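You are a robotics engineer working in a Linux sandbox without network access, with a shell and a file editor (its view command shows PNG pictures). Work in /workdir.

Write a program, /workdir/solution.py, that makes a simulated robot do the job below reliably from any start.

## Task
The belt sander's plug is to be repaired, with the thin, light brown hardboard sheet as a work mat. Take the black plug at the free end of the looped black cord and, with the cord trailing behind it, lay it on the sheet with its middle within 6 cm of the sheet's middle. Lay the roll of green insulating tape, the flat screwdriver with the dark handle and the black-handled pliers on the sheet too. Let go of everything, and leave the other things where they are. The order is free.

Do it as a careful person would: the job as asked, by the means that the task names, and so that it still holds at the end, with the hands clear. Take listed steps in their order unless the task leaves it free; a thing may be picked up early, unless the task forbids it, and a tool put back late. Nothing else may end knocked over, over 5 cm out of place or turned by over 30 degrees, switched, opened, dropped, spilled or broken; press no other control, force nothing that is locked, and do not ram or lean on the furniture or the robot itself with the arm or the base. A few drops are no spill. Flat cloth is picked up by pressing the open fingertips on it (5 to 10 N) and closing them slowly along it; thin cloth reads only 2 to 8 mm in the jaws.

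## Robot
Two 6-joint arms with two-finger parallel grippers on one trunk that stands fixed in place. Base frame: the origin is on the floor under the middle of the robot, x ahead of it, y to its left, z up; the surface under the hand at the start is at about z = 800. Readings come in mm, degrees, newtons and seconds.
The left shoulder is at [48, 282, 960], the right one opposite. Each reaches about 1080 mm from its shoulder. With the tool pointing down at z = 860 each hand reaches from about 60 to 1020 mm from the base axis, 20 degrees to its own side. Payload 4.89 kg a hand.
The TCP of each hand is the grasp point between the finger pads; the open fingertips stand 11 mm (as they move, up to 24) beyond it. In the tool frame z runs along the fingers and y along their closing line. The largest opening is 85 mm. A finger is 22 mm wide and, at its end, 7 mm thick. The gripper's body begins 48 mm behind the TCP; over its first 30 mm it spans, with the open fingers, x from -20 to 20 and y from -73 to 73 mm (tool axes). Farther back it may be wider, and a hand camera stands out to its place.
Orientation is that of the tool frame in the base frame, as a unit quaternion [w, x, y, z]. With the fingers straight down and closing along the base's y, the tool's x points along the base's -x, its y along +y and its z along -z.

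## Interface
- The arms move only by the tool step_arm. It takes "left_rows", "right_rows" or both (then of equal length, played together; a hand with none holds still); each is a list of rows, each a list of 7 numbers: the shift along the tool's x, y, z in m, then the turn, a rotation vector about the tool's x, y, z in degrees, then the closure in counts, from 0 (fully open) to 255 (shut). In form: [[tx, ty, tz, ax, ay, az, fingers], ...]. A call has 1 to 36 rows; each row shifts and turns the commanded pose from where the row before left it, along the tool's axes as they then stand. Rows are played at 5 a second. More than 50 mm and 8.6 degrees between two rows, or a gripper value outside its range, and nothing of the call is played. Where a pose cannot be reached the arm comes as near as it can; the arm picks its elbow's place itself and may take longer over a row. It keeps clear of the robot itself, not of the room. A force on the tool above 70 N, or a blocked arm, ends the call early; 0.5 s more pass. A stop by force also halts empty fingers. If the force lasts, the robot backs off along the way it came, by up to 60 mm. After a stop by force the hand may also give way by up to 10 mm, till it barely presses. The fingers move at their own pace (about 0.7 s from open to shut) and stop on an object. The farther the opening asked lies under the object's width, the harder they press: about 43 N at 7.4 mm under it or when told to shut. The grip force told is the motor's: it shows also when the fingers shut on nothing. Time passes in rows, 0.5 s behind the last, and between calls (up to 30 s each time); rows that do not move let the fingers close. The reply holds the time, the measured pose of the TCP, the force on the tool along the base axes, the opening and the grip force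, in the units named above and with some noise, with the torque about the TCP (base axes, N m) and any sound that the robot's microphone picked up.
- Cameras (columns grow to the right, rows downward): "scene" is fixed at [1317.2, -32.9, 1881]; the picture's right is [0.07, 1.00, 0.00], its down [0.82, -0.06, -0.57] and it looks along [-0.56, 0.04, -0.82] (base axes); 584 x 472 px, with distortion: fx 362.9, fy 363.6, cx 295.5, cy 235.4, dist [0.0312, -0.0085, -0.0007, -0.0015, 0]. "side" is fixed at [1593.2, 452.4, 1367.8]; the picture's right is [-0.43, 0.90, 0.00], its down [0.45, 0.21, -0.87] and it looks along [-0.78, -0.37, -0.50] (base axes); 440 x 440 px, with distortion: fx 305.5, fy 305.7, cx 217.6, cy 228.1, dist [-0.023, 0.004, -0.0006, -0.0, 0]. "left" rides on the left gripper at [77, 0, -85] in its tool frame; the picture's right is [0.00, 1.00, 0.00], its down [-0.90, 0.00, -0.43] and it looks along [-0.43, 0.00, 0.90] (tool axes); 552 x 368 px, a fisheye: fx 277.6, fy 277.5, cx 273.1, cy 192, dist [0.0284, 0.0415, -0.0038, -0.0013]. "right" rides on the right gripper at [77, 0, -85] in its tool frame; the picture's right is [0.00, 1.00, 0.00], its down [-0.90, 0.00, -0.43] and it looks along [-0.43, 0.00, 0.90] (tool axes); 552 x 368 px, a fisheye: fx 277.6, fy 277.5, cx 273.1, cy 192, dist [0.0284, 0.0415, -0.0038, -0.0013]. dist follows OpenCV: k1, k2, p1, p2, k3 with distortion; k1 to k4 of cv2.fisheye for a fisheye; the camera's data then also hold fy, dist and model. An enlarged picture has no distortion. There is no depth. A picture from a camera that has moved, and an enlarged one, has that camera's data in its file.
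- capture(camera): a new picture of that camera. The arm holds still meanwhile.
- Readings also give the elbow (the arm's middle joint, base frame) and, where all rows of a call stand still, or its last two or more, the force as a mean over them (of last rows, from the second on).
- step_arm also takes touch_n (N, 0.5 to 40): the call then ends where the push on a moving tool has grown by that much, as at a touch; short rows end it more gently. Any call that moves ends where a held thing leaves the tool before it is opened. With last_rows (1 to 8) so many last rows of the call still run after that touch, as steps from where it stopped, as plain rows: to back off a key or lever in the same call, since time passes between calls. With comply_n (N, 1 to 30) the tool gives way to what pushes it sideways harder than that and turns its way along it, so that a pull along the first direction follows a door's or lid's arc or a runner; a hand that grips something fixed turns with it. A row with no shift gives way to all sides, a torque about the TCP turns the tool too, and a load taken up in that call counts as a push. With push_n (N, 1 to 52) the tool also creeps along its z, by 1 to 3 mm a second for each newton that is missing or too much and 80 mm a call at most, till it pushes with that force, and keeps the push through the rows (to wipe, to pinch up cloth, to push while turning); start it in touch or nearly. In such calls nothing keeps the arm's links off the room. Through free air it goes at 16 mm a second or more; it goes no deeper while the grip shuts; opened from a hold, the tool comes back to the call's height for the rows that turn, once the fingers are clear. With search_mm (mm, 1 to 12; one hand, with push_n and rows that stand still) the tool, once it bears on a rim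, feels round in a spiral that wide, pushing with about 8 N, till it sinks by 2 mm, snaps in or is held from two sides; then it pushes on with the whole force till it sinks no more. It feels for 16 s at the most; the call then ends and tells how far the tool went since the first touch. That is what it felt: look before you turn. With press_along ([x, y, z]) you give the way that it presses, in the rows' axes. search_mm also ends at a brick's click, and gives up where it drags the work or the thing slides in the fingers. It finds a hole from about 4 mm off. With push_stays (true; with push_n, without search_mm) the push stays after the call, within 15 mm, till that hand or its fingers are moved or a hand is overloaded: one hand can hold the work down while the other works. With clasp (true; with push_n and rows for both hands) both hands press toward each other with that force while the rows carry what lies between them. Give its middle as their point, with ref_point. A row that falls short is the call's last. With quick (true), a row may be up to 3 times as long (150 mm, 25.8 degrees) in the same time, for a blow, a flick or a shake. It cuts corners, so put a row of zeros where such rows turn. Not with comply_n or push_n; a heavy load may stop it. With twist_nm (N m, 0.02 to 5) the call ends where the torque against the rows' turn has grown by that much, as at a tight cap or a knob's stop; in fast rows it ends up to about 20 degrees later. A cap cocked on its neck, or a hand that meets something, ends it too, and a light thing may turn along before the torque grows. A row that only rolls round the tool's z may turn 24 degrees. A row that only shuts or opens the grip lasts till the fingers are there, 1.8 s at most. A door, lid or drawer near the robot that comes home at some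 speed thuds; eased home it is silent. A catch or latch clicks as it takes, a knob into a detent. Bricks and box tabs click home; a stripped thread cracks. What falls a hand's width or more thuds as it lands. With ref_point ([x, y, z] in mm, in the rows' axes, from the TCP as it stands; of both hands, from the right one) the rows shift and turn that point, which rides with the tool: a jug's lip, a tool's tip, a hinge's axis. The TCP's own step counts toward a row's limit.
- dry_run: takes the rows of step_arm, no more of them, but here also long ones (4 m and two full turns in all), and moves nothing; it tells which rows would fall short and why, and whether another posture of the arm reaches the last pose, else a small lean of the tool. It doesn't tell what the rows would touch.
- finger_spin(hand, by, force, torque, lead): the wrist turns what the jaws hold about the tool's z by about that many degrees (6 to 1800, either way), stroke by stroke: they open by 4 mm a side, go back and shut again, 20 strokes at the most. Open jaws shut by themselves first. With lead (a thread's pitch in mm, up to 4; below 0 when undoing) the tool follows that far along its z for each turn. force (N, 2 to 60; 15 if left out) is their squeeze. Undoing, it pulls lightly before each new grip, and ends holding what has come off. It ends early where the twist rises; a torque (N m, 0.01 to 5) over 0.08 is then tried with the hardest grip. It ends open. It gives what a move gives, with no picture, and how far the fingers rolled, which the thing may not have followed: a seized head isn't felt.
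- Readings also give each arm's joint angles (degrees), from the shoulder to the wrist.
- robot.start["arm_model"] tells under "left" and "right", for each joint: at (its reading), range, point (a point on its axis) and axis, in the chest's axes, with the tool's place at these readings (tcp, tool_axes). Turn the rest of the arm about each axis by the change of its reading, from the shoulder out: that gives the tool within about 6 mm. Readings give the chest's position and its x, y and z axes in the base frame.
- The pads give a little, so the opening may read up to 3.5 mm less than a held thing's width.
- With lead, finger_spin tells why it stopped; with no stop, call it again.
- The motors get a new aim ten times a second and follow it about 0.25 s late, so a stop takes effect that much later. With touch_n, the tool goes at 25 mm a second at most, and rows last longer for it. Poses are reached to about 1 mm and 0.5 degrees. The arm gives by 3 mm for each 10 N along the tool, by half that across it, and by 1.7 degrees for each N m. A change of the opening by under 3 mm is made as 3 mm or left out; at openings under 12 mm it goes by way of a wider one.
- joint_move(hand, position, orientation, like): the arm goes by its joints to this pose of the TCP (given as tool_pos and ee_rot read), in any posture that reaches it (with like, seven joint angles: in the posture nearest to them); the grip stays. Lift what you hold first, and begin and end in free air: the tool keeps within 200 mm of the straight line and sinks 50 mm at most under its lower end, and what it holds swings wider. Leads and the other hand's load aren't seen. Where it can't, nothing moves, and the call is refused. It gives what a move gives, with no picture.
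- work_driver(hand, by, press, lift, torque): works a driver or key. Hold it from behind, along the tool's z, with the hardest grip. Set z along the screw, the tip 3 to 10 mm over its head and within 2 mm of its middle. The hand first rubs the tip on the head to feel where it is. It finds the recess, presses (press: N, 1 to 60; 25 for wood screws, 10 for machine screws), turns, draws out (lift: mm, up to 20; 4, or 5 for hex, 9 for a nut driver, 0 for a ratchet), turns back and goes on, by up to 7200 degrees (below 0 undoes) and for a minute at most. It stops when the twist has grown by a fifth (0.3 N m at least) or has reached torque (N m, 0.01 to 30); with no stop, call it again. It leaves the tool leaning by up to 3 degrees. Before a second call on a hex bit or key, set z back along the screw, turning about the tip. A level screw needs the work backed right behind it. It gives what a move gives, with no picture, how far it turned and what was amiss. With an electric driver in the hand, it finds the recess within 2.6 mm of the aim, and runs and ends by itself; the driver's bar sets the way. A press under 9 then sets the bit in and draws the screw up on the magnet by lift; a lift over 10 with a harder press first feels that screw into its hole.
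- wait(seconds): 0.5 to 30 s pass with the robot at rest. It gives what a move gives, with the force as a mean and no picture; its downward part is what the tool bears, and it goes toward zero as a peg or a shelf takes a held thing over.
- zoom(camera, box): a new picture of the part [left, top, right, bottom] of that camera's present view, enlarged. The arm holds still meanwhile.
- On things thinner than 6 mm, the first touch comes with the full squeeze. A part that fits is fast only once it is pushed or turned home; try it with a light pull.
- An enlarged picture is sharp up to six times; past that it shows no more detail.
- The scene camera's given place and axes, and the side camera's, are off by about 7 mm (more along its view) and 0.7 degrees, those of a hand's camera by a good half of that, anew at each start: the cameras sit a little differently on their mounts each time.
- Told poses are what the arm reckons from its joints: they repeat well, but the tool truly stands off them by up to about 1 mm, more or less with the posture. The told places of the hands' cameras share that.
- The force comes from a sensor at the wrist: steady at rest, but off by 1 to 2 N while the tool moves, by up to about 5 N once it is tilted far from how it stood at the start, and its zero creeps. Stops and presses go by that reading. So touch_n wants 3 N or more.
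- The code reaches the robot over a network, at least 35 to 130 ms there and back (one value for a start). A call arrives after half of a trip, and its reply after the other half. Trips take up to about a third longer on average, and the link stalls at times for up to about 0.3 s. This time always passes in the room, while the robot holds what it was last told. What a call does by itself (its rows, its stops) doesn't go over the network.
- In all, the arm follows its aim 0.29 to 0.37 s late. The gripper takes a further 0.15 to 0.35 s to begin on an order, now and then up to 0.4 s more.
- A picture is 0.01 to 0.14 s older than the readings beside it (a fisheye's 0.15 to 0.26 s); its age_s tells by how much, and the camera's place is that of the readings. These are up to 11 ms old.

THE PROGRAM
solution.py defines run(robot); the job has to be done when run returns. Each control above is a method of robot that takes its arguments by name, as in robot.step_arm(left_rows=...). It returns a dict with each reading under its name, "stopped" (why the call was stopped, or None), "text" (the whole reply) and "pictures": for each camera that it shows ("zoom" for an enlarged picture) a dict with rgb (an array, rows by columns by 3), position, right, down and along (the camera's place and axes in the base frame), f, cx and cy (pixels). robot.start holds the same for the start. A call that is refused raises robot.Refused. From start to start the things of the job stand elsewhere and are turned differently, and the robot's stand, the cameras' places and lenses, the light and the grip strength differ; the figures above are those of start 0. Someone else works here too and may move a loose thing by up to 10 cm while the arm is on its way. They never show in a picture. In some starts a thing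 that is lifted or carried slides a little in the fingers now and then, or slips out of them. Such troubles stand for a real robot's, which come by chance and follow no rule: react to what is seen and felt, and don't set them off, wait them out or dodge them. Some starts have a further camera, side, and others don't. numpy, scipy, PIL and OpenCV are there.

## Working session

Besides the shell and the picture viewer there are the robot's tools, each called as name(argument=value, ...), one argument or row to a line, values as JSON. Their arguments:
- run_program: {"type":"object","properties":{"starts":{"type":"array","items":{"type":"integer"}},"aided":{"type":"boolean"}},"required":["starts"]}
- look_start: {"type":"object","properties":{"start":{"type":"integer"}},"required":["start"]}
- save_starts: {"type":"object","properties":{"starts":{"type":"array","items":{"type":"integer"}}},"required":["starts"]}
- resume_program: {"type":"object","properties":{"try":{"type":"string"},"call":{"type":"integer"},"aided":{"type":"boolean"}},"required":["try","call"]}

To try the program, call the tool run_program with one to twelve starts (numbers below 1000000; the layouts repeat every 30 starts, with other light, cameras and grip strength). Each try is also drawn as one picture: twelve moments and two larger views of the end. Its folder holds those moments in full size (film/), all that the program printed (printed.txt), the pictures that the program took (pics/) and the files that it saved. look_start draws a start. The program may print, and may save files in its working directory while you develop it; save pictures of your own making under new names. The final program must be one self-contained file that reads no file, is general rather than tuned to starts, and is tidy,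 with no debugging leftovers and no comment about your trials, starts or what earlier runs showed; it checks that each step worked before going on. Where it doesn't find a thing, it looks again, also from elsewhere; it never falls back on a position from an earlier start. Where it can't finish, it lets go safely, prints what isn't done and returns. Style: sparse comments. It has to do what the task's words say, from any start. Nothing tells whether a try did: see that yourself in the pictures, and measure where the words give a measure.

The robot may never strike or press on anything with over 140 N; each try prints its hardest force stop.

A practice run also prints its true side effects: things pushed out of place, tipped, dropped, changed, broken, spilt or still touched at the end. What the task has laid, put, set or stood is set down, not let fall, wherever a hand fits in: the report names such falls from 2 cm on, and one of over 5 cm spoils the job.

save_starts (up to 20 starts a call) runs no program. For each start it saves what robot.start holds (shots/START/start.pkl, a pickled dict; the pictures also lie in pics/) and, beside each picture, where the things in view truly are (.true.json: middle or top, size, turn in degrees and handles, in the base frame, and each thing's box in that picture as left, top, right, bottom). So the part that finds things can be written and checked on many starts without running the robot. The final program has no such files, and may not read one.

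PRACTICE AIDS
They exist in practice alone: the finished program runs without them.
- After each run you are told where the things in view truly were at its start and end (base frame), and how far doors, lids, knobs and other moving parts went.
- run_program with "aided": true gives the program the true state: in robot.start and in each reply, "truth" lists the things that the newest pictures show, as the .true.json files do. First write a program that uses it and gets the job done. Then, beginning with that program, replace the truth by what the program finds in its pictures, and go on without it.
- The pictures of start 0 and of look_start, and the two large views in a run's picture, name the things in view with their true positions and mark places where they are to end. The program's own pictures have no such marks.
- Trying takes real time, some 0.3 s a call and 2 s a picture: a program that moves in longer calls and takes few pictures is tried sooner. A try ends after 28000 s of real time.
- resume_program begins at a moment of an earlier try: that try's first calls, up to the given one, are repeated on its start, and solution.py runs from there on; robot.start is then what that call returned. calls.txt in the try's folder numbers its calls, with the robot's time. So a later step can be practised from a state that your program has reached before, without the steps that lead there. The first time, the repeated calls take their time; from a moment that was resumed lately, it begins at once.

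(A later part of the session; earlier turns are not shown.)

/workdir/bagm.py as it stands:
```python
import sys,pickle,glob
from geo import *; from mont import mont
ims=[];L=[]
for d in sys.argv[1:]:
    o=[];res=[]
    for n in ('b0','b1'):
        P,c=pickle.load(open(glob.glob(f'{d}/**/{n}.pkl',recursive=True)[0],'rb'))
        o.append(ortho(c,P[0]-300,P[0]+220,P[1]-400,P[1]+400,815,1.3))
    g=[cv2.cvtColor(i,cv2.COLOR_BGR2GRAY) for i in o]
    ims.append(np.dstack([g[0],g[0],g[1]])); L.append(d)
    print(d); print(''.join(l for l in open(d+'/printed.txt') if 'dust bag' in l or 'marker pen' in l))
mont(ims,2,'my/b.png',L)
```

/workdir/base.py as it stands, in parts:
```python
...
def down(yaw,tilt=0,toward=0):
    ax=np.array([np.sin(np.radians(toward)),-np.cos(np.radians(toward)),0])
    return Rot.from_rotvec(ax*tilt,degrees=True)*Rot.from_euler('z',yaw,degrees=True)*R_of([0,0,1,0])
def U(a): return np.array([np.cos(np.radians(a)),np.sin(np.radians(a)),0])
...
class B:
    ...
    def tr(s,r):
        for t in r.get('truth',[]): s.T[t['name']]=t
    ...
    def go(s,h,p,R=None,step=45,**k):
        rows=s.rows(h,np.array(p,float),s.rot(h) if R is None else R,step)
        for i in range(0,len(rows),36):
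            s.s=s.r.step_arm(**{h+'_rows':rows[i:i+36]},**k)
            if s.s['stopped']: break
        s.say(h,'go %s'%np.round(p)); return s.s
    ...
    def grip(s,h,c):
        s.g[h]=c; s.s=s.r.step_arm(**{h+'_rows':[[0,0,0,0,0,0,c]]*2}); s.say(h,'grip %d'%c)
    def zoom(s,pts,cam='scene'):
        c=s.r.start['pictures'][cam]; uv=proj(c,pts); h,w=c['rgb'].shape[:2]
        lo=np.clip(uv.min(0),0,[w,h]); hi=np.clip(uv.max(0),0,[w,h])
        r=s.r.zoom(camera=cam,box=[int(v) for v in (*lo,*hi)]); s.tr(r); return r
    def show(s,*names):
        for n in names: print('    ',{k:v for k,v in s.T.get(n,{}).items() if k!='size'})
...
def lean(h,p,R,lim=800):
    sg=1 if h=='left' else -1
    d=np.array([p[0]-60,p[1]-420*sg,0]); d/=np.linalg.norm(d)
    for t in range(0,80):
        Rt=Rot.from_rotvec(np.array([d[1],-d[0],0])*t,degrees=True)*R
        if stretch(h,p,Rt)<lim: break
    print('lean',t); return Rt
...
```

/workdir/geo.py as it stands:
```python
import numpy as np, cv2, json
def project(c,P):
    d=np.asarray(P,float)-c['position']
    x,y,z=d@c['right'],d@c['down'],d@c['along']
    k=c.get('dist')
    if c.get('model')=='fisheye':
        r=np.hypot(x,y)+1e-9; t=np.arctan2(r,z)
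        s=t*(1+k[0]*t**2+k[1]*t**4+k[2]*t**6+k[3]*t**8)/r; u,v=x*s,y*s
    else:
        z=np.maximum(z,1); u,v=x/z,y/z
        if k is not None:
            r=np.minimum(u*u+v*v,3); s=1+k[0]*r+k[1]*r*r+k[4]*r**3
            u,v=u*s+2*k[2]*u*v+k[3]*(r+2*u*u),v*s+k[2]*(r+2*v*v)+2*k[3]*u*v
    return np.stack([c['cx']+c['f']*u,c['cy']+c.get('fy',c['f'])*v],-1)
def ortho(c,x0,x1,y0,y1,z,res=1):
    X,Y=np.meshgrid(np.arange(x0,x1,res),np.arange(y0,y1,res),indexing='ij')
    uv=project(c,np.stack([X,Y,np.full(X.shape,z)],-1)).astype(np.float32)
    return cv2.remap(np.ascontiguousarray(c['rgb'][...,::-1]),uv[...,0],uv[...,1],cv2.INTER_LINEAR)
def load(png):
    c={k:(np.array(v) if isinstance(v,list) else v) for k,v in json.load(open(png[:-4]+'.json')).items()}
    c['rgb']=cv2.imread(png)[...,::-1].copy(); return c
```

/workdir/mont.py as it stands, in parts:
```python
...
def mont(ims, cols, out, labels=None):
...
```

run_program(
  starts=[16,2,7,14],
  aided=true,
)

```text
start 16: the program ran to its end; ended at 47 s after 25 calls; force stops 0; side effects: none; picture: runs/005_start16/film.png
truly, at the start (base frame, mm): belt sander plug middle [907.0, -457.0, 812.0], turned -18.0 degrees; hardboard panel middle [804.0, -6.0, 802.0], turned 14.0 degrees; insulating tape middle [734.0, 296.0, 809.0], turned -147.0 degrees; flat screwdriver middle [425.0, 313.0, 813.0], turned 101.0 degrees; pliers middle [966.0, 379.0, 808.0], turned 119.0 degrees; short mitred rail middle [584.0, 519.0, 819.0], turned -172.0 degrees; short mitred rail middle [580.0, 523.0, 806.0], turned -172.0 degrees
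truly, at the end (base frame, mm): belt sander plug middle [803.0, -5.0, 816.0], turned -25.0 degrees; hardboard panel middle [804.0, -6.0, 802.0], turned 14.0 degrees; insulating tape middle [734.0, 296.0, 809.0], turned -147.0 degrees; flat screwdriver middle [425.0, 313.0, 813.0], turned 101.0 degrees; pliers middle [966.0, 379.0, 808.0], turned 119.0 degrees; marker cap middle [692.0, -608.0, 809.0], turned 0.0 degrees; belt sander cord middle [743.0, -436.0, 811.0]; short mitred rail middle [584.0, 519.0, 819.0], turned -172.0 degrees; black dust bag middle [980.0, -640.0, 819.0]; marker pen middle [700.0, -675.0, 808.0], turned 0.0 degrees; short mitred rail middle [580.0, 523.0, 806.0], turned -172.0 degrees; safety tip middle [710.0, -732.0, 823.0], slid to -0.0 (shut 0.0, open 5.0); claw hammer middle [276.0, 613.0, 813.0], turned 90.0 degrees; sheet sander switch middle [719.0, 763.0, 969.0], slid to 0.0 (shut 0.0, open 10.0); front paper clamp middle [669.0, 660.0, 819.0], turned to -0.0 degrees (shut 0.0, open 70.0); sheet sander middle [725.0, 770.0, 883.0], turned -128.0 degrees
truly, parts that move: sheet sander switch slides from 0 (shut) to 10 (open) mm: 0 at the start, 0 to 0 on the way, 0 at the end; front paper clamp turns from 0 (shut) to 70 (open) degrees: -0 at the start, -0 to -0 on the way, -0 at the end; safety tip slides from 0 (shut) to 5 (open) mm: -0 at the start, -0 to -0 on the way, -0 at the end
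, 549.6, 1100.1] F [0.3, 0.0, 0.0] gap 85.2 0.0 None {}
go [ 820. -557. 1080.] t 5.3 pos [820.4, -557.2, 1080.3] F [0.3, -0.3, 0.3] gap 85.2 0.1 None {}
     {'name': 'black dust bag', 'centre': [984.0, -642.0, 819.0], 'corners': [[893.0, -707.0, 810.0], [963.0, -781.0, 808.0], [1063.0, -541.0, 807.0], [1006.0, -479.0, 815.0]], 'top_z': 852.0}
     {'name': 'marker pen', 'centre': [699.0, -675.0, 808.0], 'yaw': -102.0, 'tilt': 89, 'foot_top_z': [800.0, 815.0]}
go [ 908. -453.  911.] t 8.1 pos [908.7, -453.1, 910.5] F [0.1, 0.0, 1.2] gap 48.4 0.0 None {}
go [ 908. -453.  831.] t 12.1 pos [908.0, -453.1, 830.6] F [-0.3, 0.7, 2.6] gap 48.0 0.1 None {}
grip 255 t 14.5 pos [908.3, -453.4, 832.6] F [3.3, -0.8, 5.0] gap 30.4 50.9 None {}
go [ 908. -453.  871.] t 16.1 pos [908.0, -453.0, 868.9] F [0.7, -0.1, -0.5] gap 30.4 50.7 None {}
lean 0
lean 0
go [ 908. -553. 1031.] t 18.4 pos [908.7, -553.0, 1030.6] F [0.7, 0.5, -0.2] gap 30.4 50.9 None {}
lean 37
go [ 948. -633. 1251.] t 21.2 pos [948.1, -634.0, 1250.2] F [1.0, 0.8, -1.2] gap 30.4 50.5 None {}
lean 59
go [ 968. -503. 1411.] t 23.7 pos [968.6, -502.7, 1410.2] F [1.3, -0.3, -0.9] gap 30.4 50.9 None {}
lean 65
go [ 988. -253. 1411.] t 26.7 pos [988.5, -252.7, 1410.6] F [1.5, -0.2, -0.1] gap 30.4 50.6 None {}
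lean 58
go [ 956.  -17. 1331.] t 29.7 pos [954.7, -18.0, 1330.4] F [1.8, -0.8, 0.2] gap 30.4 50.4 None {}
lean 31
go [ 938.   67. 1131.] t 32.6 pos [938.7, 67.0, 1130.5] F [1.2, -0.6, 0.7] gap 30.4 51.3 None {}
go [805.  -2. 864.] t 36.0 pos [806.5, -1.1, 863.0] F [0.9, 0.4, 0.7] gap 30.4 51.0 None {}
go [805.  -2. 828.] t 38.1 pos [805.1, -1.5, 837.0] F [0.9, 0.3, 2.1] gap 30.4 50.6 stopped in row 1 (right hand): the force on the tool changed by as much as was asked; the commanded pose now lies on the row's line, as far along as the tool got {}
grip 110 t 39.7 pos [805.0, -1.5, 837.0] F [0.1, 0.1, 1.2] gap 48.7 0.1 None {}
go [775. -22. 934.] t 41.6 pos [776.2, -22.1, 933.6] F [0.5, 0.3, 0.5] gap 48.7 0.0 None {}
go [ 450 -400 1100] t 44.8 pos [450.8, -400.7, 1098.9] F [0.3, 0.6, -0.1] gap 84.9 0.0 None {}
go [ 820. -557. 1080.] t 47.4 pos [819.9, -558.3, 1078.7] F [0.3, 0.1, 0.1] gap 84.9 0.1 None {}
     {'name': 'black dust bag', 'centre': [980.0, -640.0, 819.0], 'corners': [[899.0, -728.0, 810.0], [966.0, -779.0, 808.0], [1054.0, -535.0, 807.0], [994.0, -475.0, 815.0]], 'top_z': 852.0}
     {'name': 'marker pen', 'centre': [700.0, -675.0, 808.0], 'yaw': 0.0, 'tilt': 89, 'foot_top_z': [799.0, 816.0]}

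start 2: the program ran to its end; ended at 49 s after 25 calls; force stops 0; side effects: none; picture: runs/005_start2/film.png
truly, at the start (base frame, mm): belt sander plug middle [957.0, -357.0, 812.0], turned -18.0 degrees; hardboard panel middle [841.0, 61.0, 802.0], turned -168.0 degrees; insulating tape middle [640.0, 443.0, 809.0], turned -2.0 degrees; flat screwdriver middle [492.0, 214.0, 813.0], turned 134.0 degrees; pliers middle [996.0, 595.0, 808.0], turned 66.0 degrees; knotty offcut middle [360.0, -400.0, 806.0], turned 90.0 degrees; brad nailer middle [637.0, -721.0, 826.0], turned 0.0 degrees; plain offcut middle [360.0, -750.0, 807.0], turned 90.0 degrees; short mitred rail middle [634.0, 620.0, 819.0], turned -172.0 degrees; short mitred rail middle [629.0, 624.0, 806.0], turned -172.0 degrees; marker cap middle [741.0, -508.0, 809.0], turned -103.0 degrees; marker pen middle [749.0, -575.0, 808.0], turned -102.0 degrees; safety tip middle [760.0, -632.0, 823.0], slid to -0.0 (shut 0.0, open 5.0); nailer magazine middle [713.0, -734.0, 827.0], slid to 0.0 (shut 0.0, open 140.0); pencil middle [811.0, 591.0, 804.0], turned 103.0 degrees; coupler sleeve middle [591.0, -848.0, 821.0], slid to -0.0 (shut 0.0, open 5.0)
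truly, at the end (base frame, mm): belt sander plug middle [841.0, 61.0, 816.0], turned -24.0 degrees; hardboard panel middle [841.0, 61.0, 802.0], turned -168.0 degrees; insulating tape middle [640.0, 443.0, 809.0], turned -2.0 degrees; flat screwdriver middle [492.0, 214.0, 813.0], turned 134.0 degrees; pliers middle [996.0, 595.0, 808.0], turned 66.0 degrees; marker cap middle [742.0, -508.0, 809.0], turned -1.0 degrees; belt sander cord middle [791.0, -343.0, 811.0]; marker pen middle [750.0, -575.0, 808.0], turned -1.0 degrees; safety tip middle [760.0, -632.0, 823.0], slid to -0.0 (shut 0.0, open 5.0); short mitred rail middle [634.0, 620.0, 819.0], turned -172.0 degrees; black dust bag middle [1030.0, -539.0, 819.0]; short mitred rail middle [629.0, 624.0, 806.0], turned -172.0 degrees; nailer magazine middle [713.0, -734.0, 827.0], slid to 0.0 (shut 0.0, open 140.0); nailer trigger middle [623.0, -687.0, 829.0], slid to -0.0 (shut 0.0, open 7.0); brad nailer middle [637.0, -721.0, 826.0], turned 0.0 degrees; claw hammer middle [326.0, 713.0, 813.0], turned 90.0 degrees
truly, parts that move: safety tip slides from 0 (shut) to 5 (open) mm: -0 at the start, -0 to -0 on the way, -0 at the end; nailer magazine slides from 0 (shut) to 140 (open) mm: 0 at the start, 0 to 0 on the way, 0 at the end; coupler sleeve slides from 0 (shut) to 5 (open) mm: -0 at the start, -0 to -0 on the way, -0 at the end; front paper clamp turns from 0 (shut) to 70 (open) degrees: -0 at the start, -0 to -0 on the way, -0 at the end; nailer trigger slides from 0 (shut) to 7 (open) mm: -0 at the start, -0 to -0 on the way, -0 at the end
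F [0.1, 0.2, 0.1] gap 85.0 0.1 None {}
go [ 820. -457. 1080.] t 5.3 pos [818.7, -459.0, 1080.2] F [-0.1, -0.1, 0.0] gap 85.0 0.0 None {}
     {'name': 'black dust bag', 'centre': [1034.0, -542.0, 819.0], 'corners': [[943.0, -607.0, 810.0], [1013.0, -680.0, 808.0], [1113.0, -441.0, 807.0], [1056.0, -378.0, 815.0]], 'top_z': 852.0}
     {'name': 'marker pen', 'centre': [749.0, -575.0, 808.0], 'yaw': -102.0, 'tilt': 89, 'foot_top_z': [800.0, 815.0]}
go [ 958. -353.  911.] t 9.0 pos [959.5, -353.4, 910.3] F [0.1, -0.3, 0.1] gap 48.3 0.0 None {}
go [ 958. -353.  831.] t 12.9 pos [958.7, -352.7, 830.1] F [-0.2, 0.1, 0.4] gap 47.9 0.0 None {}
grip 255 t 14.7 pos [958.5, -352.8, 832.0] F [-0.3, 0.1, 3.3] gap 30.4 44.2 None {}
go [ 958. -353.  871.] t 16.2 pos [958.2, -353.0, 868.7] F [0.2, 0.3, -1.1] gap 30.4 43.4 None {}
lean 0
lean 6
go [ 958. -453. 1031.] t 18.5 pos [958.8, -453.4, 1030.4] F [-0.9, 0.2, -0.7] gap 30.4 44.2 None {}
lean 42
go [ 998. -533. 1251.] t 21.4 pos [997.4, -532.4, 1251.1] F [-1.0, 0.2, -2.1] gap 30.4 43.6 None {}
lean 73
go [1008. -403. 1411.] t 23.9 pos [1008.9, -402.6, 1409.5] F [-1.4, 0.8, -1.4] gap 30.4 43.9 None {}
lean 66
go [ 975. -170. 1411.] t 26.7 pos [974.3, -170.4, 1412.7] F [-1.4, 0.0, -1.4] gap 30.4 44.0 None {}
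lean 56
go [ 929.   39. 1331.] t 29.6 pos [929.2, 38.7, 1330.1] F [-1.3, -0.3, -1.3] gap 30.4 44.0 None {}
lean 43
go [ 936.  134. 1131.] t 32.2 pos [934.4, 134.6, 1131.5] F [-0.7, 0.1, -0.5] gap 30.4 43.3 None {}
go [842.  65. 864.] t 35.4 pos [842.3, 64.3, 864.3] F [-0.4, 0.3, 0.4] gap 30.4 43.8 None {}
go [842.  65. 828.] t 37.6 pos [842.5, 64.8, 835.9] F [-0.6, 0.0, 0.9] gap 30.4 43.6 stopped in row 1 (right hand): the force on the tool changed by as much as was asked; the commanded pose now lies on the row's line, as far along as the tool got {}
grip 110 t 39.1 pos [842.5, 64.8, 835.9] F [-0.4, 0.2, 0.2] gap 47.9 0.1 None {}
go [812.  45. 934.] t 41.9 pos [812.2, 45.5, 932.7] F [-0.5, 0.5, 0.4] gap 47.9 0.1 None {}
go [ 450 -400 1100] t 45.6 pos [449.2, -398.5, 1100.4] F [0.2, 0.9, 0.1] gap 85.0 0.1 None {}
go [ 820. -457. 1080.] t 49.1 pos [819.2, -459.1, 1081.0] F [-0.1, 0.4, -0.3] gap 85.0 0.1 None {}
     {'name': 'black dust bag', 'centre': [1030.0, -539.0, 819.0], 'corners': [[949.0, -627.0, 810.0], [1016.0, -679.0, 808.0], [1104.0, -435.0, 807.0], [1044.0, -375.0, 815.0]], 'top_z': 852.0}
     {'name': 'marker pen', 'centre': [750.0, -575.0, 808.0], 'yaw': -1.0, 'tilt': 89, 'foot_top_z': [799.0, 816.0]}

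start 7: the program ran to its end; ended at 47 s after 25 calls; force stops 0; side effects: none; picture: runs/005_start7/film.png
truly, at the start (base frame, mm): belt sander plug middle [907.0, -507.0, 812.0], turned -18.0 degrees; hardboard panel middle [738.0, -117.0, 802.0], turned 170.0 degrees; insulating tape middle [530.0, 239.0, 809.0], turned 119.0 degrees; flat screwdriver middle [313.0, -56.0, 813.0], turned 167.0 degrees; pliers middle [977.0, 444.0, 808.0], turned 86.0 degrees; short mitred rail middle [584.0, 469.0, 819.0], turned -172.0 degrees; short mitred rail middle [580.0, 473.0, 806.0], turned -172.0 degrees
truly, at the end (base frame, mm): belt sander plug middle [737.0, -117.0, 816.0], turned -22.0 degrees; hardboard panel middle [738.0, -117.0, 802.0], turned 170.0 degrees; insulating tape middle [530.0, 239.0, 809.0], turned 119.0 degrees; flat screwdriver middle [313.0, -56.0, 813.0], turned 167.0 degrees; pliers middle [977.0, 444.0, 808.0], turned 86.0 degrees; belt sander cord middle [734.0, -498.0, 811.0]; marker cap middle [692.0, -658.0, 809.0], turned 1.0 degrees; black dust bag middle [978.0, -689.0, 819.0]; marker pen middle [700.0, -725.0, 808.0], turned 1.0 degrees; short mitred rail middle [584.0, 469.0, 819.0], turned -172.0 degrees; safety tip middle [710.0, -782.0, 823.0], slid to -0.0 (shut 0.0, open 5.0); short mitred rail middle [580.0, 473.0, 806.0], turned -172.0 degrees; sheet sander switch middle [719.0, 713.0, 969.0], slid to 0.0 (shut 0.0, open 10.0); claw hammer middle [276.0, 563.0, 813.0], turned 90.0 degrees; front paper clamp middle [669.0, 610.0, 819.0], turned to -0.0 degrees (shut 0.0, open 70.0); sheet sander middle [725.0, 720.0, 883.0], turned -128.0 degrees
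truly, parts that move: sheet sander switch slides from 0 (shut) to 10 (open) mm: 0 at the start, 0 to 0 on the way, 0 at the end; front paper clamp turns from 0 (shut) to 70 (open) degrees: -0 at the start, -0 to -0 on the way, -0 at the end; safety tip slides from 0 (shut) to 5 (open) mm: -0 at the start, -0 to -0 on the way, -0 at the end
.3, -0.4] gap 85.2 0.1 None {}
go [ 820. -607. 1080.] t 5.1 pos [818.7, -607.7, 1079.8] F [0.2, 0.1, 0.5] gap 85.2 0.1 None {}
     {'name': 'black dust bag', 'centre': [984.0, -692.0, 819.0], 'corners': [[893.0, -757.0, 810.0], [963.0, -831.0, 808.0], [1063.0, -591.0, 807.0], [1006.0, -529.0, 815.0]], 'top_z': 852.0}
     {'name': 'marker pen', 'centre': [699.0, -725.0, 808.0], 'yaw': -102.0, 'tilt': 89, 'foot_top_z': [800.0, 815.0]}
go [ 908. -503.  911.] t 7.9 pos [909.4, -503.0, 910.2] F [0.3, -0.2, -0.9] gap 48.4 0.1 None {}
go [ 908. -503.  831.] t 11.8 pos [908.2, -503.2, 831.1] F [-0.4, 0.0, 0.4] gap 48.0 0.1 None {}
grip 255 t 13.4 pos [908.8, -503.6, 833.1] F [3.1, 0.0, 3.6] gap 30.4 46.7 None {}
go [ 908. -503.  871.] t 14.9 pos [907.5, -502.6, 867.9] F [0.6, -0.4, -1.5] gap 30.4 46.3 None {}
lean 0
lean 3
go [ 908. -603. 1031.] t 17.1 pos [907.5, -603.1, 1030.6] F [0.4, 0.4, -1.1] gap 30.4 46.6 None {}
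lean 41
go [ 948. -683. 1251.] t 19.9 pos [947.8, -682.4, 1250.8] F [0.2, 0.3, -1.2] gap 30.4 46.4 None {}
lean 79
go [ 945. -550. 1511.] t 23.0 pos [944.6, -549.2, 1511.3] F [0.1, -1.3, -0.4] gap 30.4 47.4 None {}
lean 79
go [ 921. -312. 1551.] t 25.8 pos [922.5, -311.1, 1551.3] F [-0.4, -0.2, 0.2] gap 30.4 46.9 None {}
lean 67
go [ 937. -114. 1451.] t 28.6 pos [936.3, -114.9, 1449.7] F [-0.3, -0.8, -0.8] gap 30.4 46.4 None {}
lean 25
go [ 938.   17. 1131.] t 32.1 pos [938.7, 17.0, 1131.3] F [0.2, -0.4, -1.6] gap 30.4 46.6 None {}
go [ 739. -113.  864.] t 36.0 pos [739.8, -112.8, 863.0] F [0.1, 0.0, -1.4] gap 30.4 46.4 None {}
go [ 739. -113.  828.] t 38.1 pos [739.9, -113.0, 836.3] F [0.5, -0.6, -0.3] gap 30.4 45.9 stopped in row 1 (right hand): the force on the tool changed by as much as was asked; the commanded pose now lies on the row's line, as far along as the tool got {}
grip 110 t 39.6 pos [739.9, -113.0, 836.3] F [0.2, -0.6, -0.3] gap 48.0 0.0 None {}
go [ 709. -133.  934.] t 41.4 pos [709.1, -133.1, 933.5] F [0.3, 0.2, -1.0] gap 48.0 0.0 None {}
go [ 450 -400 1100] t 44.1 pos [449.1, -398.9, 1101.4] F [0.8, 0.1, 0.0] gap 85.2 0.1 None {}
go [ 820. -607. 1080.] t 46.8 pos [820.3, -606.4, 1078.7] F [0.2, 0.6, 0.8] gap 85.2 0.0 None {}
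     {'name': 'black dust bag', 'centre': [978.0, -689.0, 819.0], 'corners': [[898.0, -778.0, 810.0], [966.0, -829.0, 808.0], [1051.0, -584.0, 807.0], [990.0, -525.0, 815.0]], 'top_z': 852.0}
     {'name': 'marker pen', 'centre': [700.0, -725.0, 808.0], 'yaw': 1.0, 'tilt': 89, 'foot_top_z': [799.0, 816.0]}

start 14: the program ran to its end; ended at 46 s after 25 calls; force stops 0; side effects: none; picture: runs/005_start14/film.png
truly, at the start (base frame, mm): belt sander plug middle [907.0, -507.0, 812.0], turned -18.0 degrees; hardboard panel middle [783.0, -1.0, 802.0], turned 20.0 degrees; insulating tape middle [601.0, 303.0, 809.0], turned -19.0 degrees; flat screwdriver middle [379.0, 214.0, 813.0], turned 82.0 degrees; pliers middle [936.0, 469.0, 808.0], turned 165.0 degrees; short mitred rail middle [584.0, 469.0, 819.0], turned -172.0 degrees; short mitred rail middle [580.0, 473.0, 806.0], turned -172.0 degrees; pencil middle [761.0, 441.0, 804.0], turned 103.0 degrees; front paper clamp middle [669.0, 610.0, 819.0], turned to -0.0 degrees (shut 0.0, open 70.0); sheet sander switch middle [719.0, 713.0, 969.0], slid to 0.0 (shut 0.0, open 10.0)
truly, at the end (base frame, mm): belt sander plug middle [784.0, -3.0, 816.0], turned -21.0 degrees; hardboard panel middle [783.0, -1.0, 802.0], turned 20.0 degrees; insulating tape middle [601.0, 303.0, 809.0], turned -19.0 degrees; flat screwdriver middle [379.0, 214.0, 813.0], turned 82.0 degrees; pliers middle [936.0, 469.0, 808.0], turned 165.0 degrees; marker cap middle [692.0, -658.0, 809.0], turned 3.0 degrees; belt sander cord middle [745.0, -475.0, 811.0]; black dust bag middle [982.0, -691.0, 819.0]; marker pen middle [700.0, -725.0, 808.0], turned 3.0 degrees; short mitred rail middle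 [584.0, 469.0, 819.0], turned -172.0 degrees; safety tip middle [710.0, -782.0, 823.0], slid to -0.0 (shut 0.0, open 5.0); short mitred rail middle [580.0, 473.0, 806.0], turned -172.0 degrees; sheet sander switch middle [719.0, 713.0, 969.0], slid to 0.0 (shut 0.0, open 10.0); claw hammer middle [276.0, 563.0, 813.0], turned 90.0 degrees; front paper clamp middle [669.0, 610.0, 819.0], turned to -0.0 degrees (shut 0.0, open 70.0); sheet sander middle [725.0, 720.0, 883.0], turned -128.0 degrees
truly, parts that move: front paper clamp turns from 0 (shut) to 70 (open) degrees: -0 at the start, -0 to -0 on the way, -0 at the end; sheet sander switch slides from 0 (shut) to 10 (open) mm: 0 at the start, 0 to 0 on the way, 0 at the end; safety tip slides from 0 (shut) to 5 (open) mm: -0 at the start, -0 to -0 on the way, -0 at the end
100.6] F [-0.2, 0.2, 0.0] gap 85.2 0.0 None {}
go [ 820. -607. 1080.] t 4.9 pos [818.8, -607.0, 1079.6] F [-0.3, 0.4, 0.0] gap 85.2 0.0 None {}
     {'name': 'black dust bag', 'centre': [984.0, -692.0, 819.0], 'corners': [[893.0, -757.0, 810.0], [963.0, -831.0, 808.0], [1063.0, -591.0, 807.0], [1006.0, -529.0, 815.0]], 'top_z': 852.0}
     {'name': 'marker pen', 'centre': [699.0, -725.0, 808.0], 'yaw': -102.0, 'tilt': 89, 'foot_top_z': [800.0, 815.0]}
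go [ 908. -503.  911.] t 7.8 pos [908.7, -503.4, 910.5] F [-0.2, -0.7, 0.8] gap 48.5 0.1 None {}
go [ 908. -503.  831.] t 11.9 pos [908.0, -502.8, 831.3] F [-0.2, -0.2, 1.3] gap 48.5 0.0 None {}
grip 255 t 13.6 pos [908.6, -503.0, 832.8] F [2.0, -1.6, 3.4] gap 30.5 50.2 None {}
go [ 908. -503.  871.] t 15.2 pos [908.6, -503.0, 868.8] F [0.4, -0.4, 0.1] gap 30.5 51.1 None {}
lean 0
lean 3
go [ 908. -603. 1031.] t 17.5 pos [906.7, -602.6, 1030.9] F [0.1, -0.7, -0.3] gap 30.5 50.4 None {}
lean 36
go [ 968. -683. 1181.] t 19.9 pos [968.4, -683.8, 1180.6] F [0.2, -1.1, 0.3] gap 30.5 50.7 None {}
lean 48
go [1018. -553. 1251.] t 22.1 pos [1018.7, -553.0, 1250.2] F [0.4, -2.1, 0.3] gap 30.5 50.7 None {}
lean 42
go [1018. -303. 1251.] t 25.2 pos [1017.9, -303.2, 1251.0] F [0.9, -2.0, 0.9] gap 30.5 50.7 None {}
lean 52
go [ 989.  -12. 1231.] t 28.6 pos [988.7, -11.6, 1231.2] F [0.7, -2.5, 1.1] gap 30.5 50.7 None {}
lean 20
go [ 938.   47. 1031.] t 31.3 pos [937.6, 47.1, 1032.0] F [0.5, -1.2, 1.1] gap 30.5 50.8 None {}
go [784.   3. 864.] t 34.2 pos [784.3, 3.9, 863.5] F [0.6, -0.3, 0.6] gap 30.5 51.3 None {}
go [784.   3. 828.] t 36.3 pos [785.2, 2.8, 837.4] F [-0.2, -0.8, 1.7] gap 30.5 51.0 stopped in row 1 (right hand): the force on the tool changed by as much as was asked; the commanded pose now lies on the row's line, as far along as the tool got {}
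grip 110 t 37.9 pos [785.1, 2.8, 837.4] F [-0.1, -0.4, 0.8] gap 48.7 0.1 None {}
go [754. -17. 934.] t 39.9 pos [754.2, -16.8, 933.4] F [-0.2, -0.4, 0.9] gap 48.7 0.1 None {}
go [ 450 -400 1100] t 43.0 pos [447.7, -398.8, 1099.4] F [-0.4, 0.8, -0.5] gap 84.7 0.0 None {}
go [ 820. -607. 1080.] t 45.9 pos [820.8, -605.8, 1078.7] F [-0.6, 0.5, 0.1] gap 84.7 0.1 None {}
     {'name': 'black dust bag', 'centre': [982.0, -691.0, 819.0], 'corners': [[899.0, -778.0, 810.0], [966.0, -831.0, 808.0], [1058.0, -588.0, 807.0], [998.0, -527.0, 815.0]], 'top_z': 852.0}
     {'name': 'marker pen', 'centre': [700.0, -725.0, 808.0], 'yaw': 3.0, 'tilt': 89, 'foot_top_z': [799.0, 816.0]}
```

```bash
cd /workdir; python3 bagm.py runs/005*
```

```text
runs/005_start14
     {'name': 'black dust bag', 'centre': [984.0, -692.0, 819.0], 'corners': [[893.0, -757.0, 810.0], [963.0, -831.0, 808.0], [1063.0, -591.0, 807.0], [1006.0, -529.0, 815.0]], 'top_z': 852.0}
     {'name': 'marker pen', 'centre': [699.0, -725.0, 808.0], 'yaw': -102.0, 'tilt': 89, 'foot_top_z': [800.0, 815.0]}
     {'name': 'black dust bag', 'centre': [982.0, -691.0, 819.0], 'corners': [[899.0, -778.0, 810.0], [966.0, -831.0, 808.0], [1058.0, -588.0, 807.0], [998.0, -527.0, 815.0]], 'top_z': 852.0}
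     {'name': 'marker pen', 'centre': [700.0, -725.0, 808.0], 'yaw': 3.0, 'tilt': 89, 'foot_top_z': [799.0, 816.0]}

runs/005_start16
     {'name': 'black dust bag', 'centre': [984.0, -642.0, 819.0], 'corners': [[893.0, -707.0, 810.0], [963.0, -781.0, 808.0], [1063.0, -541.0, 807.0], [1006.0, -479.0, 815.0]], 'top_z': 852.0}
     {'name': 'marker pen', 'centre': [699.0, -675.0, 808.0], 'yaw': -102.0, 'tilt': 89, 'foot_top_z': [800.0, 815.0]}
     {'name': 'black dust bag', 'centre': [980.0, -640.0, 819.0], 'corners': [[899.0, -728.0, 810.0], [966.0, -779.0, 808.0], [1054.0, -535.0, 807.0], [994.0, -475.0, 815.0]], 'top_z': 852.0}
     {'name': 'marker pen', 'centre': [700.0, -675.0, 808.0], 'yaw': 0.0, 'tilt': 89, 'foot_top_z': [799.0, 816.0]}

runs/005_start2
     {'name': 'black dust bag', 'centre': [1034.0, -542.0, 819.0], 'corners': [[943.0, -607.0, 810.0], [1013.0, -680.0, 808.0], [1113.0, -441.0, 807.0], [1056.0, -378.0, 815.0]], 'top_z': 852.0}
     {'name': 'marker pen', 'centre': [749.0, -575.0, 808.0], 'yaw': -102.0, 'tilt': 89, 'foot_top_z': [800.0, 815.0]}
     {'name': 'black dust bag', 'centre': [1030.0, -539.0, 819.0], 'corners': [[949.0, -627.0, 810.0], [1016.0, -679.0, 808.0], [1104.0, -435.0, 807.0], [1044.0, -375.0, 815.0]], 'top_z': 852.0}
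     {'name': 'marker pen', 'centre': [750.0, -575.0, 808.0], 'yaw': -1.0, 'tilt': 89, 'foot_top_z': [799.0, 816.0]}

runs/005_start7
     {'name': 'black dust bag', 'centre': [984.0, -692.0, 819.0], 'corners': [[893.0, -757.0, 810.0], [963.0, -831.0, 808.0], [1063.0, -591.0, 807.0], [1006.0, -529.0, 815.0]], 'top_z': 852.0}
     {'name': 'marker pen', 'centre': [699.0, -725.0, 808.0], 'yaw': -102.0, 'tilt': 89, 'foot_top_z': [800.0, 815.0]}
     {'name': 'black dust bag', 'centre': [978.0, -689.0, 819.0], 'corners': [[898.0, -778.0, 810.0], [966.0, -829.0, 808.0], [1051.0, -584.0, 807.0], [990.0, -525.0, 815.0]], 'top_z': 852.0}
     {'name': 'marker pen', 'centre': [700.0, -725.0, 808.0], 'yaw': 1.0, 'tilt': 89, 'foot_top_z': [799.0, 816.0]}
```

View /workdir/my/b.png

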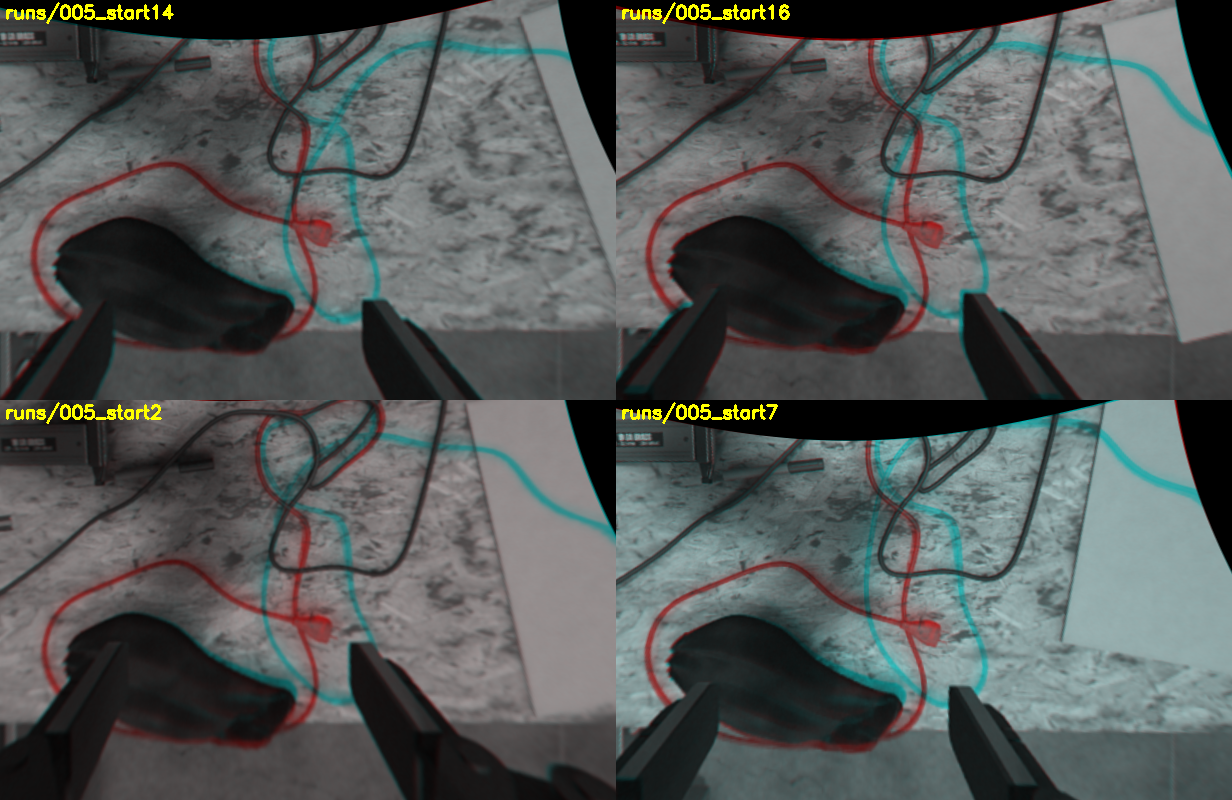

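```bash
cd /workdir; sed -i '1a import builtins\ndef print(*a):\n    with open("log.txt","a") as f: builtins.print(*a,file=f)' base.py; cat base.py > solution.py; cat >> solution.py <<'E'
def ext(gap): return 24-57*(1-np.sqrt(1-((gap/2-5)/57)**2))
def run(robot):
    b=B(robot); h='left'
    S=np.array(b.T['hardboard panel']['centre'])
    b.go('right',[450,-550,1100],down(0))
    for c in (0,75,150,255):
        b.g[h]=c; b.go(h,[550,50,835],down(0)); b.go(h,[550,50,800],down(0),step=1.5,touch_n=4); b.go(h,[550,50,840],down(0))
    for n,off,op,pl in (('pliers',10,60,(60,110)),('flat screwdriver',-45,55,(-130,0)),('insulating tape',0,85,(0,-60))):
        P=np.array(b.T[n]['centre']); a=b.T[n]['yaw']; y=(a+90)%180-90
        if 'tape' in n: y=0
        b.g[h]=0
        p=P+[-40,0,120]; b.go(h,p,lean(h,p,down(0)))
        r=robot.zoom(camera=h,box=[130,0,420,260]); pickle.dump((b.T[n],r['pictures']['zoom']),open(n.split()[-1]+'.pkl','wb'))
        b.g[h]=int(255-op*3)
        g=P+off*U(a); g[2]=802; R=lean(h,g,down(y),812); g=g-ext(62 if 'tape' in n else 25)*R.apply([0,0,1])
        b.go(h,g+[0,0,50],R); b.go(h,g,R,touch_n=6); b.grip(h,255)
        b.go(h,g+[0,0,40],R,step=10); b.tr(robot.capture(camera=h)); b.show(n)
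        b.zoom([g+[-130,-130,0],g+[130,130,0],g+[0,0,150]]); b.show(n)
        e=S+[*pl,0]; e[2]=g[2]+4; R2=down(0)
        b.go(h,e+[0,0,35],R2,step=25); b.go(h,e-[0,0,6],R2,step=3,touch_n=4); b.tr(robot.capture(camera=h)); b.show(n)
        b.grip(h,int(255-op*3)); b.go(h,e+[0,0,100],R2,step=20)
    P=np.array(b.T['belt sander plug']['centre']); p=P+[-40,0,120]; b.go('right',p,down(0))
    r=robot.zoom(camera='right',box=[130,0,420,260]); pickle.dump((b.T['belt sander plug'],r['pictures']['zoom']),open('plug.pkl','wb'))
E
```

```text
(no output)
```

run_program(
  starts=[16],
  aided=true,
)

```text
start 16: the program ran to its end; ended at 97 s after 54 calls; force stops 0; side effects: none; picture: runs/006_start16/film.png
truly, at the start (base frame, mm): belt sander plug middle [907.0, -457.0, 812.0], turned -18.0 degrees; hardboard panel middle [804.0, -6.0, 802.0], turned 14.0 degrees; insulating tape middle [734.0, 296.0, 809.0], turned -147.0 degrees; flat screwdriver middle [425.0, 313.0, 813.0], turned 101.0 degrees; pliers middle [966.0, 379.0, 808.0], turned 119.0 degrees; short mitred rail middle [584.0, 519.0, 819.0], turned -172.0 degrees; short mitred rail middle [580.0, 523.0, 806.0], turned -172.0 degrees
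truly, at the end (base frame, mm): belt sander plug middle [907.0, -457.0, 812.0], turned -18.0 degrees; hardboard panel middle [804.0, -6.0, 802.0], turned 14.0 degrees; insulating tape middle [745.0, 209.0, 809.0], turned -146.0 degrees; flat screwdriver middle [629.0, -8.0, 817.0], turned -180.0 degrees; pliers middle [875.0, 111.0, 812.0], turned 177.0 degrees; belt sander cord middle [790.0, -531.0, 808.0]; black dust bag middle [984.0, -642.0, 819.0]; marker cap middle [691.0, -608.0, 809.0], turned -103.0 degrees; marker pen middle [699.0, -675.0, 808.0], turned -102.0 degrees; safety tip middle [710.0, -732.0, 823.0], slid to -0.0 (shut 0.0, open 5.0); nailer magazine middle [663.0, -834.0, 827.0], slid to 0.0 (shut 0.0, open 140.0)
truly, parts that move: nailer trigger slides from 0 (shut) to 7 (open) mm: -0 at the start, -0 to -0 on the way, -0 at the end; safety tip slides from 0 (shut) to 5 (open) mm: -0 at the start, -0 to -0 on the way, -0 at the end; nailer magazine slides from 0 (shut) to 140 (open) mm: 0 at the start, 0 to 0 on the way, 0 at the end; front paper clamp turns from 0 (shut) to 70 (open) degrees: -0 at the start, -0 to -0 on the way, -0 at the end
```

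```bash
cd /workdir; d=runs/006_start16; cut -c1-170 $(find $d -name log.txt) | grep -v "gap 8[45].* None"; python3 - <<'E'
import pickle,glob
from geo import *; from mont import mont
ims=[]
for n in ('pliers','screwdriver','plug'):
    t,c=pickle.load(open(glob.glob(f'runs/006_start16/**/{n}.pkl',recursive=True)[0],'rb'))
    a=np.radians(t['yaw']+(90 if n=='plug' else 0))
    V,Uu=np.meshgrid(np.arange(50,-50,-.25),np.arange(-130,130,.25),indexing='ij')
    P=np.stack([t['centre'][0]+Uu*np.cos(a)-V*np.sin(a),t['centre'][1]+Uu*np.sin(a)+V*np.cos(a),0*V+t['centre'][2]],-1)
    uv=project(c,P).astype(np.float32); im=cv2.remap(np.ascontiguousarray(c['rgb'][...,::-1]),uv[...,0],uv[...,1],1)
    im=cv2.convertScaleAbs(im,alpha=1.5)
    for u in range(-120,130,20):
        for v in range(-40,50,20): cv2.circle(im,((u+130)*4,(50-v)*4),1+(u==0 and v==0)*2,(0,255,255),-1)
    ims.append(im)
mont(ims,1,'my/a.png')
fs=sorted(glob.glob('runs/006_start16/pics/0*.png'))[4:]
mont([cv2.imread(fs[i]) for i in (1,2,3,5,6,9)],3,'my/b.png')
E
```

```text
go [550  50 800] t 9.0 pos [549.8, 50.0, 815.2] F [0.0, -0.1, 0.9] gap 85.2 0.0 stopped in row 16 (left hand): the force on the tool changed by as much as was asked; the 
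go [550  50 835] t 11.6 pos [549.9, 50.3, 834.7] F [-0.1, 0.4, 0.4] gap 60.5 0.0 None {}
go [550  50 800] t 14.6 pos [550.3, 49.7, 823.0] F [-0.1, 0.4, 1.0] gap 60.5 0.3 stopped in row 12 (left hand): the force on the tool changed by as much as was asked; the
go [550  50 840] t 15.5 pos [550.0, 50.0, 839.4] F [-0.2, -0.5, 0.1] gap 60.5 0.0 None {}
go [550  50 835] t 17.1 pos [549.8, 50.0, 835.5] F [-0.1, 0.0, -0.1] gap 35.3 0.2 None {}
go [550  50 800] t 19.4 pos [550.5, 49.9, 827.3] F [-0.2, 0.4, 1.1] gap 35.3 0.0 stopped in row 9 (left hand): the force on the tool changed by as much as was asked; the 
go [550  50 840] t 20.4 pos [549.5, 50.6, 840.4] F [-0.3, -0.1, 0.0] gap 35.3 0.1 None {}
go [550  50 835] t 22.0 pos [549.9, 49.4, 834.2] F [0.1, 0.0, 0.2] gap 0.0 37.4 None {}
go [550  50 800] t 24.6 pos [550.3, 49.5, 824.1] F [-0.2, 0.2, 1.0] gap 0.0 36.6 stopped in row 10 (left hand): the force on the tool changed by as much as was asked; the
go [550  50 840] t 25.6 pos [549.5, 50.6, 839.8] F [0.0, 0.1, 0.0] gap 0.0 36.6 None {}
lean 0
lean 0
go [961. 388. 876.] t 31.1 pos [961.0, 388.3, 875.9] F [-0.2, -0.1, 0.0] gap 60.5 0.0 None {}
go [961. 388. 826.] t 33.9 pos [960.5, 387.1, 826.9] F [-2.4, -0.8, 3.4] gap 60.8 1.7 None {}
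grip 255 t 36.4 pos [961.0, 387.2, 826.7] F [0.3, -0.2, 3.3] gap 48.7 50.2 None {}
go [961. 388. 866.] t 38.0 pos [960.6, 387.8, 863.8] F [0.0, 0.0, -2.1] gap 48.7 51.1 None {}
     {'name': 'pliers', 'centre': [973.0, 381.0, 845.0], 'yaw': 115.0, 'tilt': 1, 'foot_top_z': [835.0, 854.0], 'handles': [[983.0, 341.0, 844.0]]}
     {'name': 'pliers', 'centre': [973.0, 381.0, 845.0], 'yaw': 115.0, 'tilt': 1, 'foot_top_z': [835.0, 854.0], 'handles': [[983.0, 341.0, 844.0]]}
go [864. 104. 865.] t 41.2 pos [864.7, 104.2, 864.0] F [0.0, -0.2, -1.5] gap 48.7 50.3 None {}
go [864. 104. 824.] t 44.6 pos [863.6, 103.8, 830.8] F [0.0, 0.4, -0.8] gap 48.7 50.7 stopped in row 14 (left hand): the force on the tool changed by as much as was asked
     {'name': 'pliers', 'centre': [875.0, 111.0, 812.0], 'yaw': 177.0, 'tilt': 1, 'foot_top_z': [802.0, 821.0], 'handles': [[915.0, 101.0, 811.0]]}
grip 75 t 46.2 pos [863.6, 103.7, 830.9] F [-0.4, 0.4, 0.5] gap 60.8 0.2 None {}
go [864. 104. 930.] t 48.0 pos [864.4, 104.5, 929.7] F [-0.2, 0.0, 0.3] gap 60.8 0.2 None {}
lean 0
lean 0
go [434. 269. 876.] t 54.1 pos [433.9, 269.2, 876.1] F [0.1, 0.3, 0.3] gap 55.2 0.0 None {}
go [434. 269. 826.] t 56.9 pos [433.9, 269.4, 825.4] F [-0.1, 0.1, 0.2] gap 55.2 0.0 None {}
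grip 255 t 58.6 pos [433.9, 269.4, 825.4] F [-0.3, 0.2, 0.3] gap 30.4 50.5 None {}
go [434. 269. 866.] t 60.4 pos [433.6, 268.9, 864.7] F [-0.4, 0.2, -1.1] gap 30.4 50.6 None {}
     {'name': 'flat screwdriver', 'centre': [424.0, 312.0, 852.0], 'yaw': 102.0, 'tilt': 5, 'foot_top_z': [830.0, 874.0]}
     {'name': 'flat screwdriver', 'centre': [424.0, 312.0, 852.0], 'yaw': 102.0, 'tilt': 5, 'foot_top_z': [830.0, 875.0]}
go [674.  -6. 865.] t 64.2 pos [673.4, -6.2, 864.0] F [-0.3, 0.0, -1.0] gap 30.4 51.0 None {}
go [674.  -6. 824.] t 67.7 pos [673.7, -6.2, 829.4] F [0.2, 0.1, 0.0] gap 30.4 51.1 stopped in row 14 (left hand): the force on the tool changed by as much as was asked; 
     {'name': 'flat screwdriver', 'centre': [629.0, -7.0, 817.0], 'yaw': -179.0, 'tilt': 5, 'foot_top_z': [796.0, 838.0]}
grip 90 t 69.5 pos [673.7, -6.2, 829.5] F [-0.1, 0.2, 0.5] gap 54.9 0.0 None {}
go [674.  -6. 930.] t 71.6 pos [674.2, -6.4, 929.7] F [-0.1, 0.2, 0.0] gap 54.9 0.0 None {}
lean 0
lean 0
go [734. 296. 820.] t 77.8 pos [734.5, 295.6, 823.3] F [0.2, 0.4, 0.3] gap 85.2 0.1 stopped in row 2 (left hand): the force on the tool changed by as much as was asked; t
grip 255 t 80.2 pos [734.2, 295.9, 824.3] F [0.9, -0.3, 2.0] gap 0.0 40.3 None {}
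go [734. 296. 860.] t 81.8 pos [734.0, 295.9, 858.5] F [-0.3, 0.0, 0.5] gap 0.0 40.9 None {}
     {'name': 'insulating tape', 'centre': [745.0, 209.0, 809.0], 'yaw': -146.0, 'tilt': 0, 'foot_top_z': [800.0, 819.0]}
     {'name': 'insulating tape', 'centre': [745.0, 209.0, 809.0], 'yaw': -146.0, 'tilt': 0, 'foot_top_z': [800.0, 819.0]}
go [804. -66. 859.] t 85.8 pos [803.8, -65.9, 860.8] F [-0.1, 0.4, 0.1] gap 0.0 40.4 None {}
go [804. -66. 818.] t 89.2 pos [803.5, -65.6, 828.4] F [0.1, 0.0, 1.0] gap 0.0 40.7 stopped in row 14 (left hand): the force on the tool changed by as much as was asked; 
     {'name': 'insulating tape', 'centre': [745.0, 209.0, 809.0], 'yaw': -146.0, 'tilt': 0, 'foot_top_z': [800.0, 819.0]}
```

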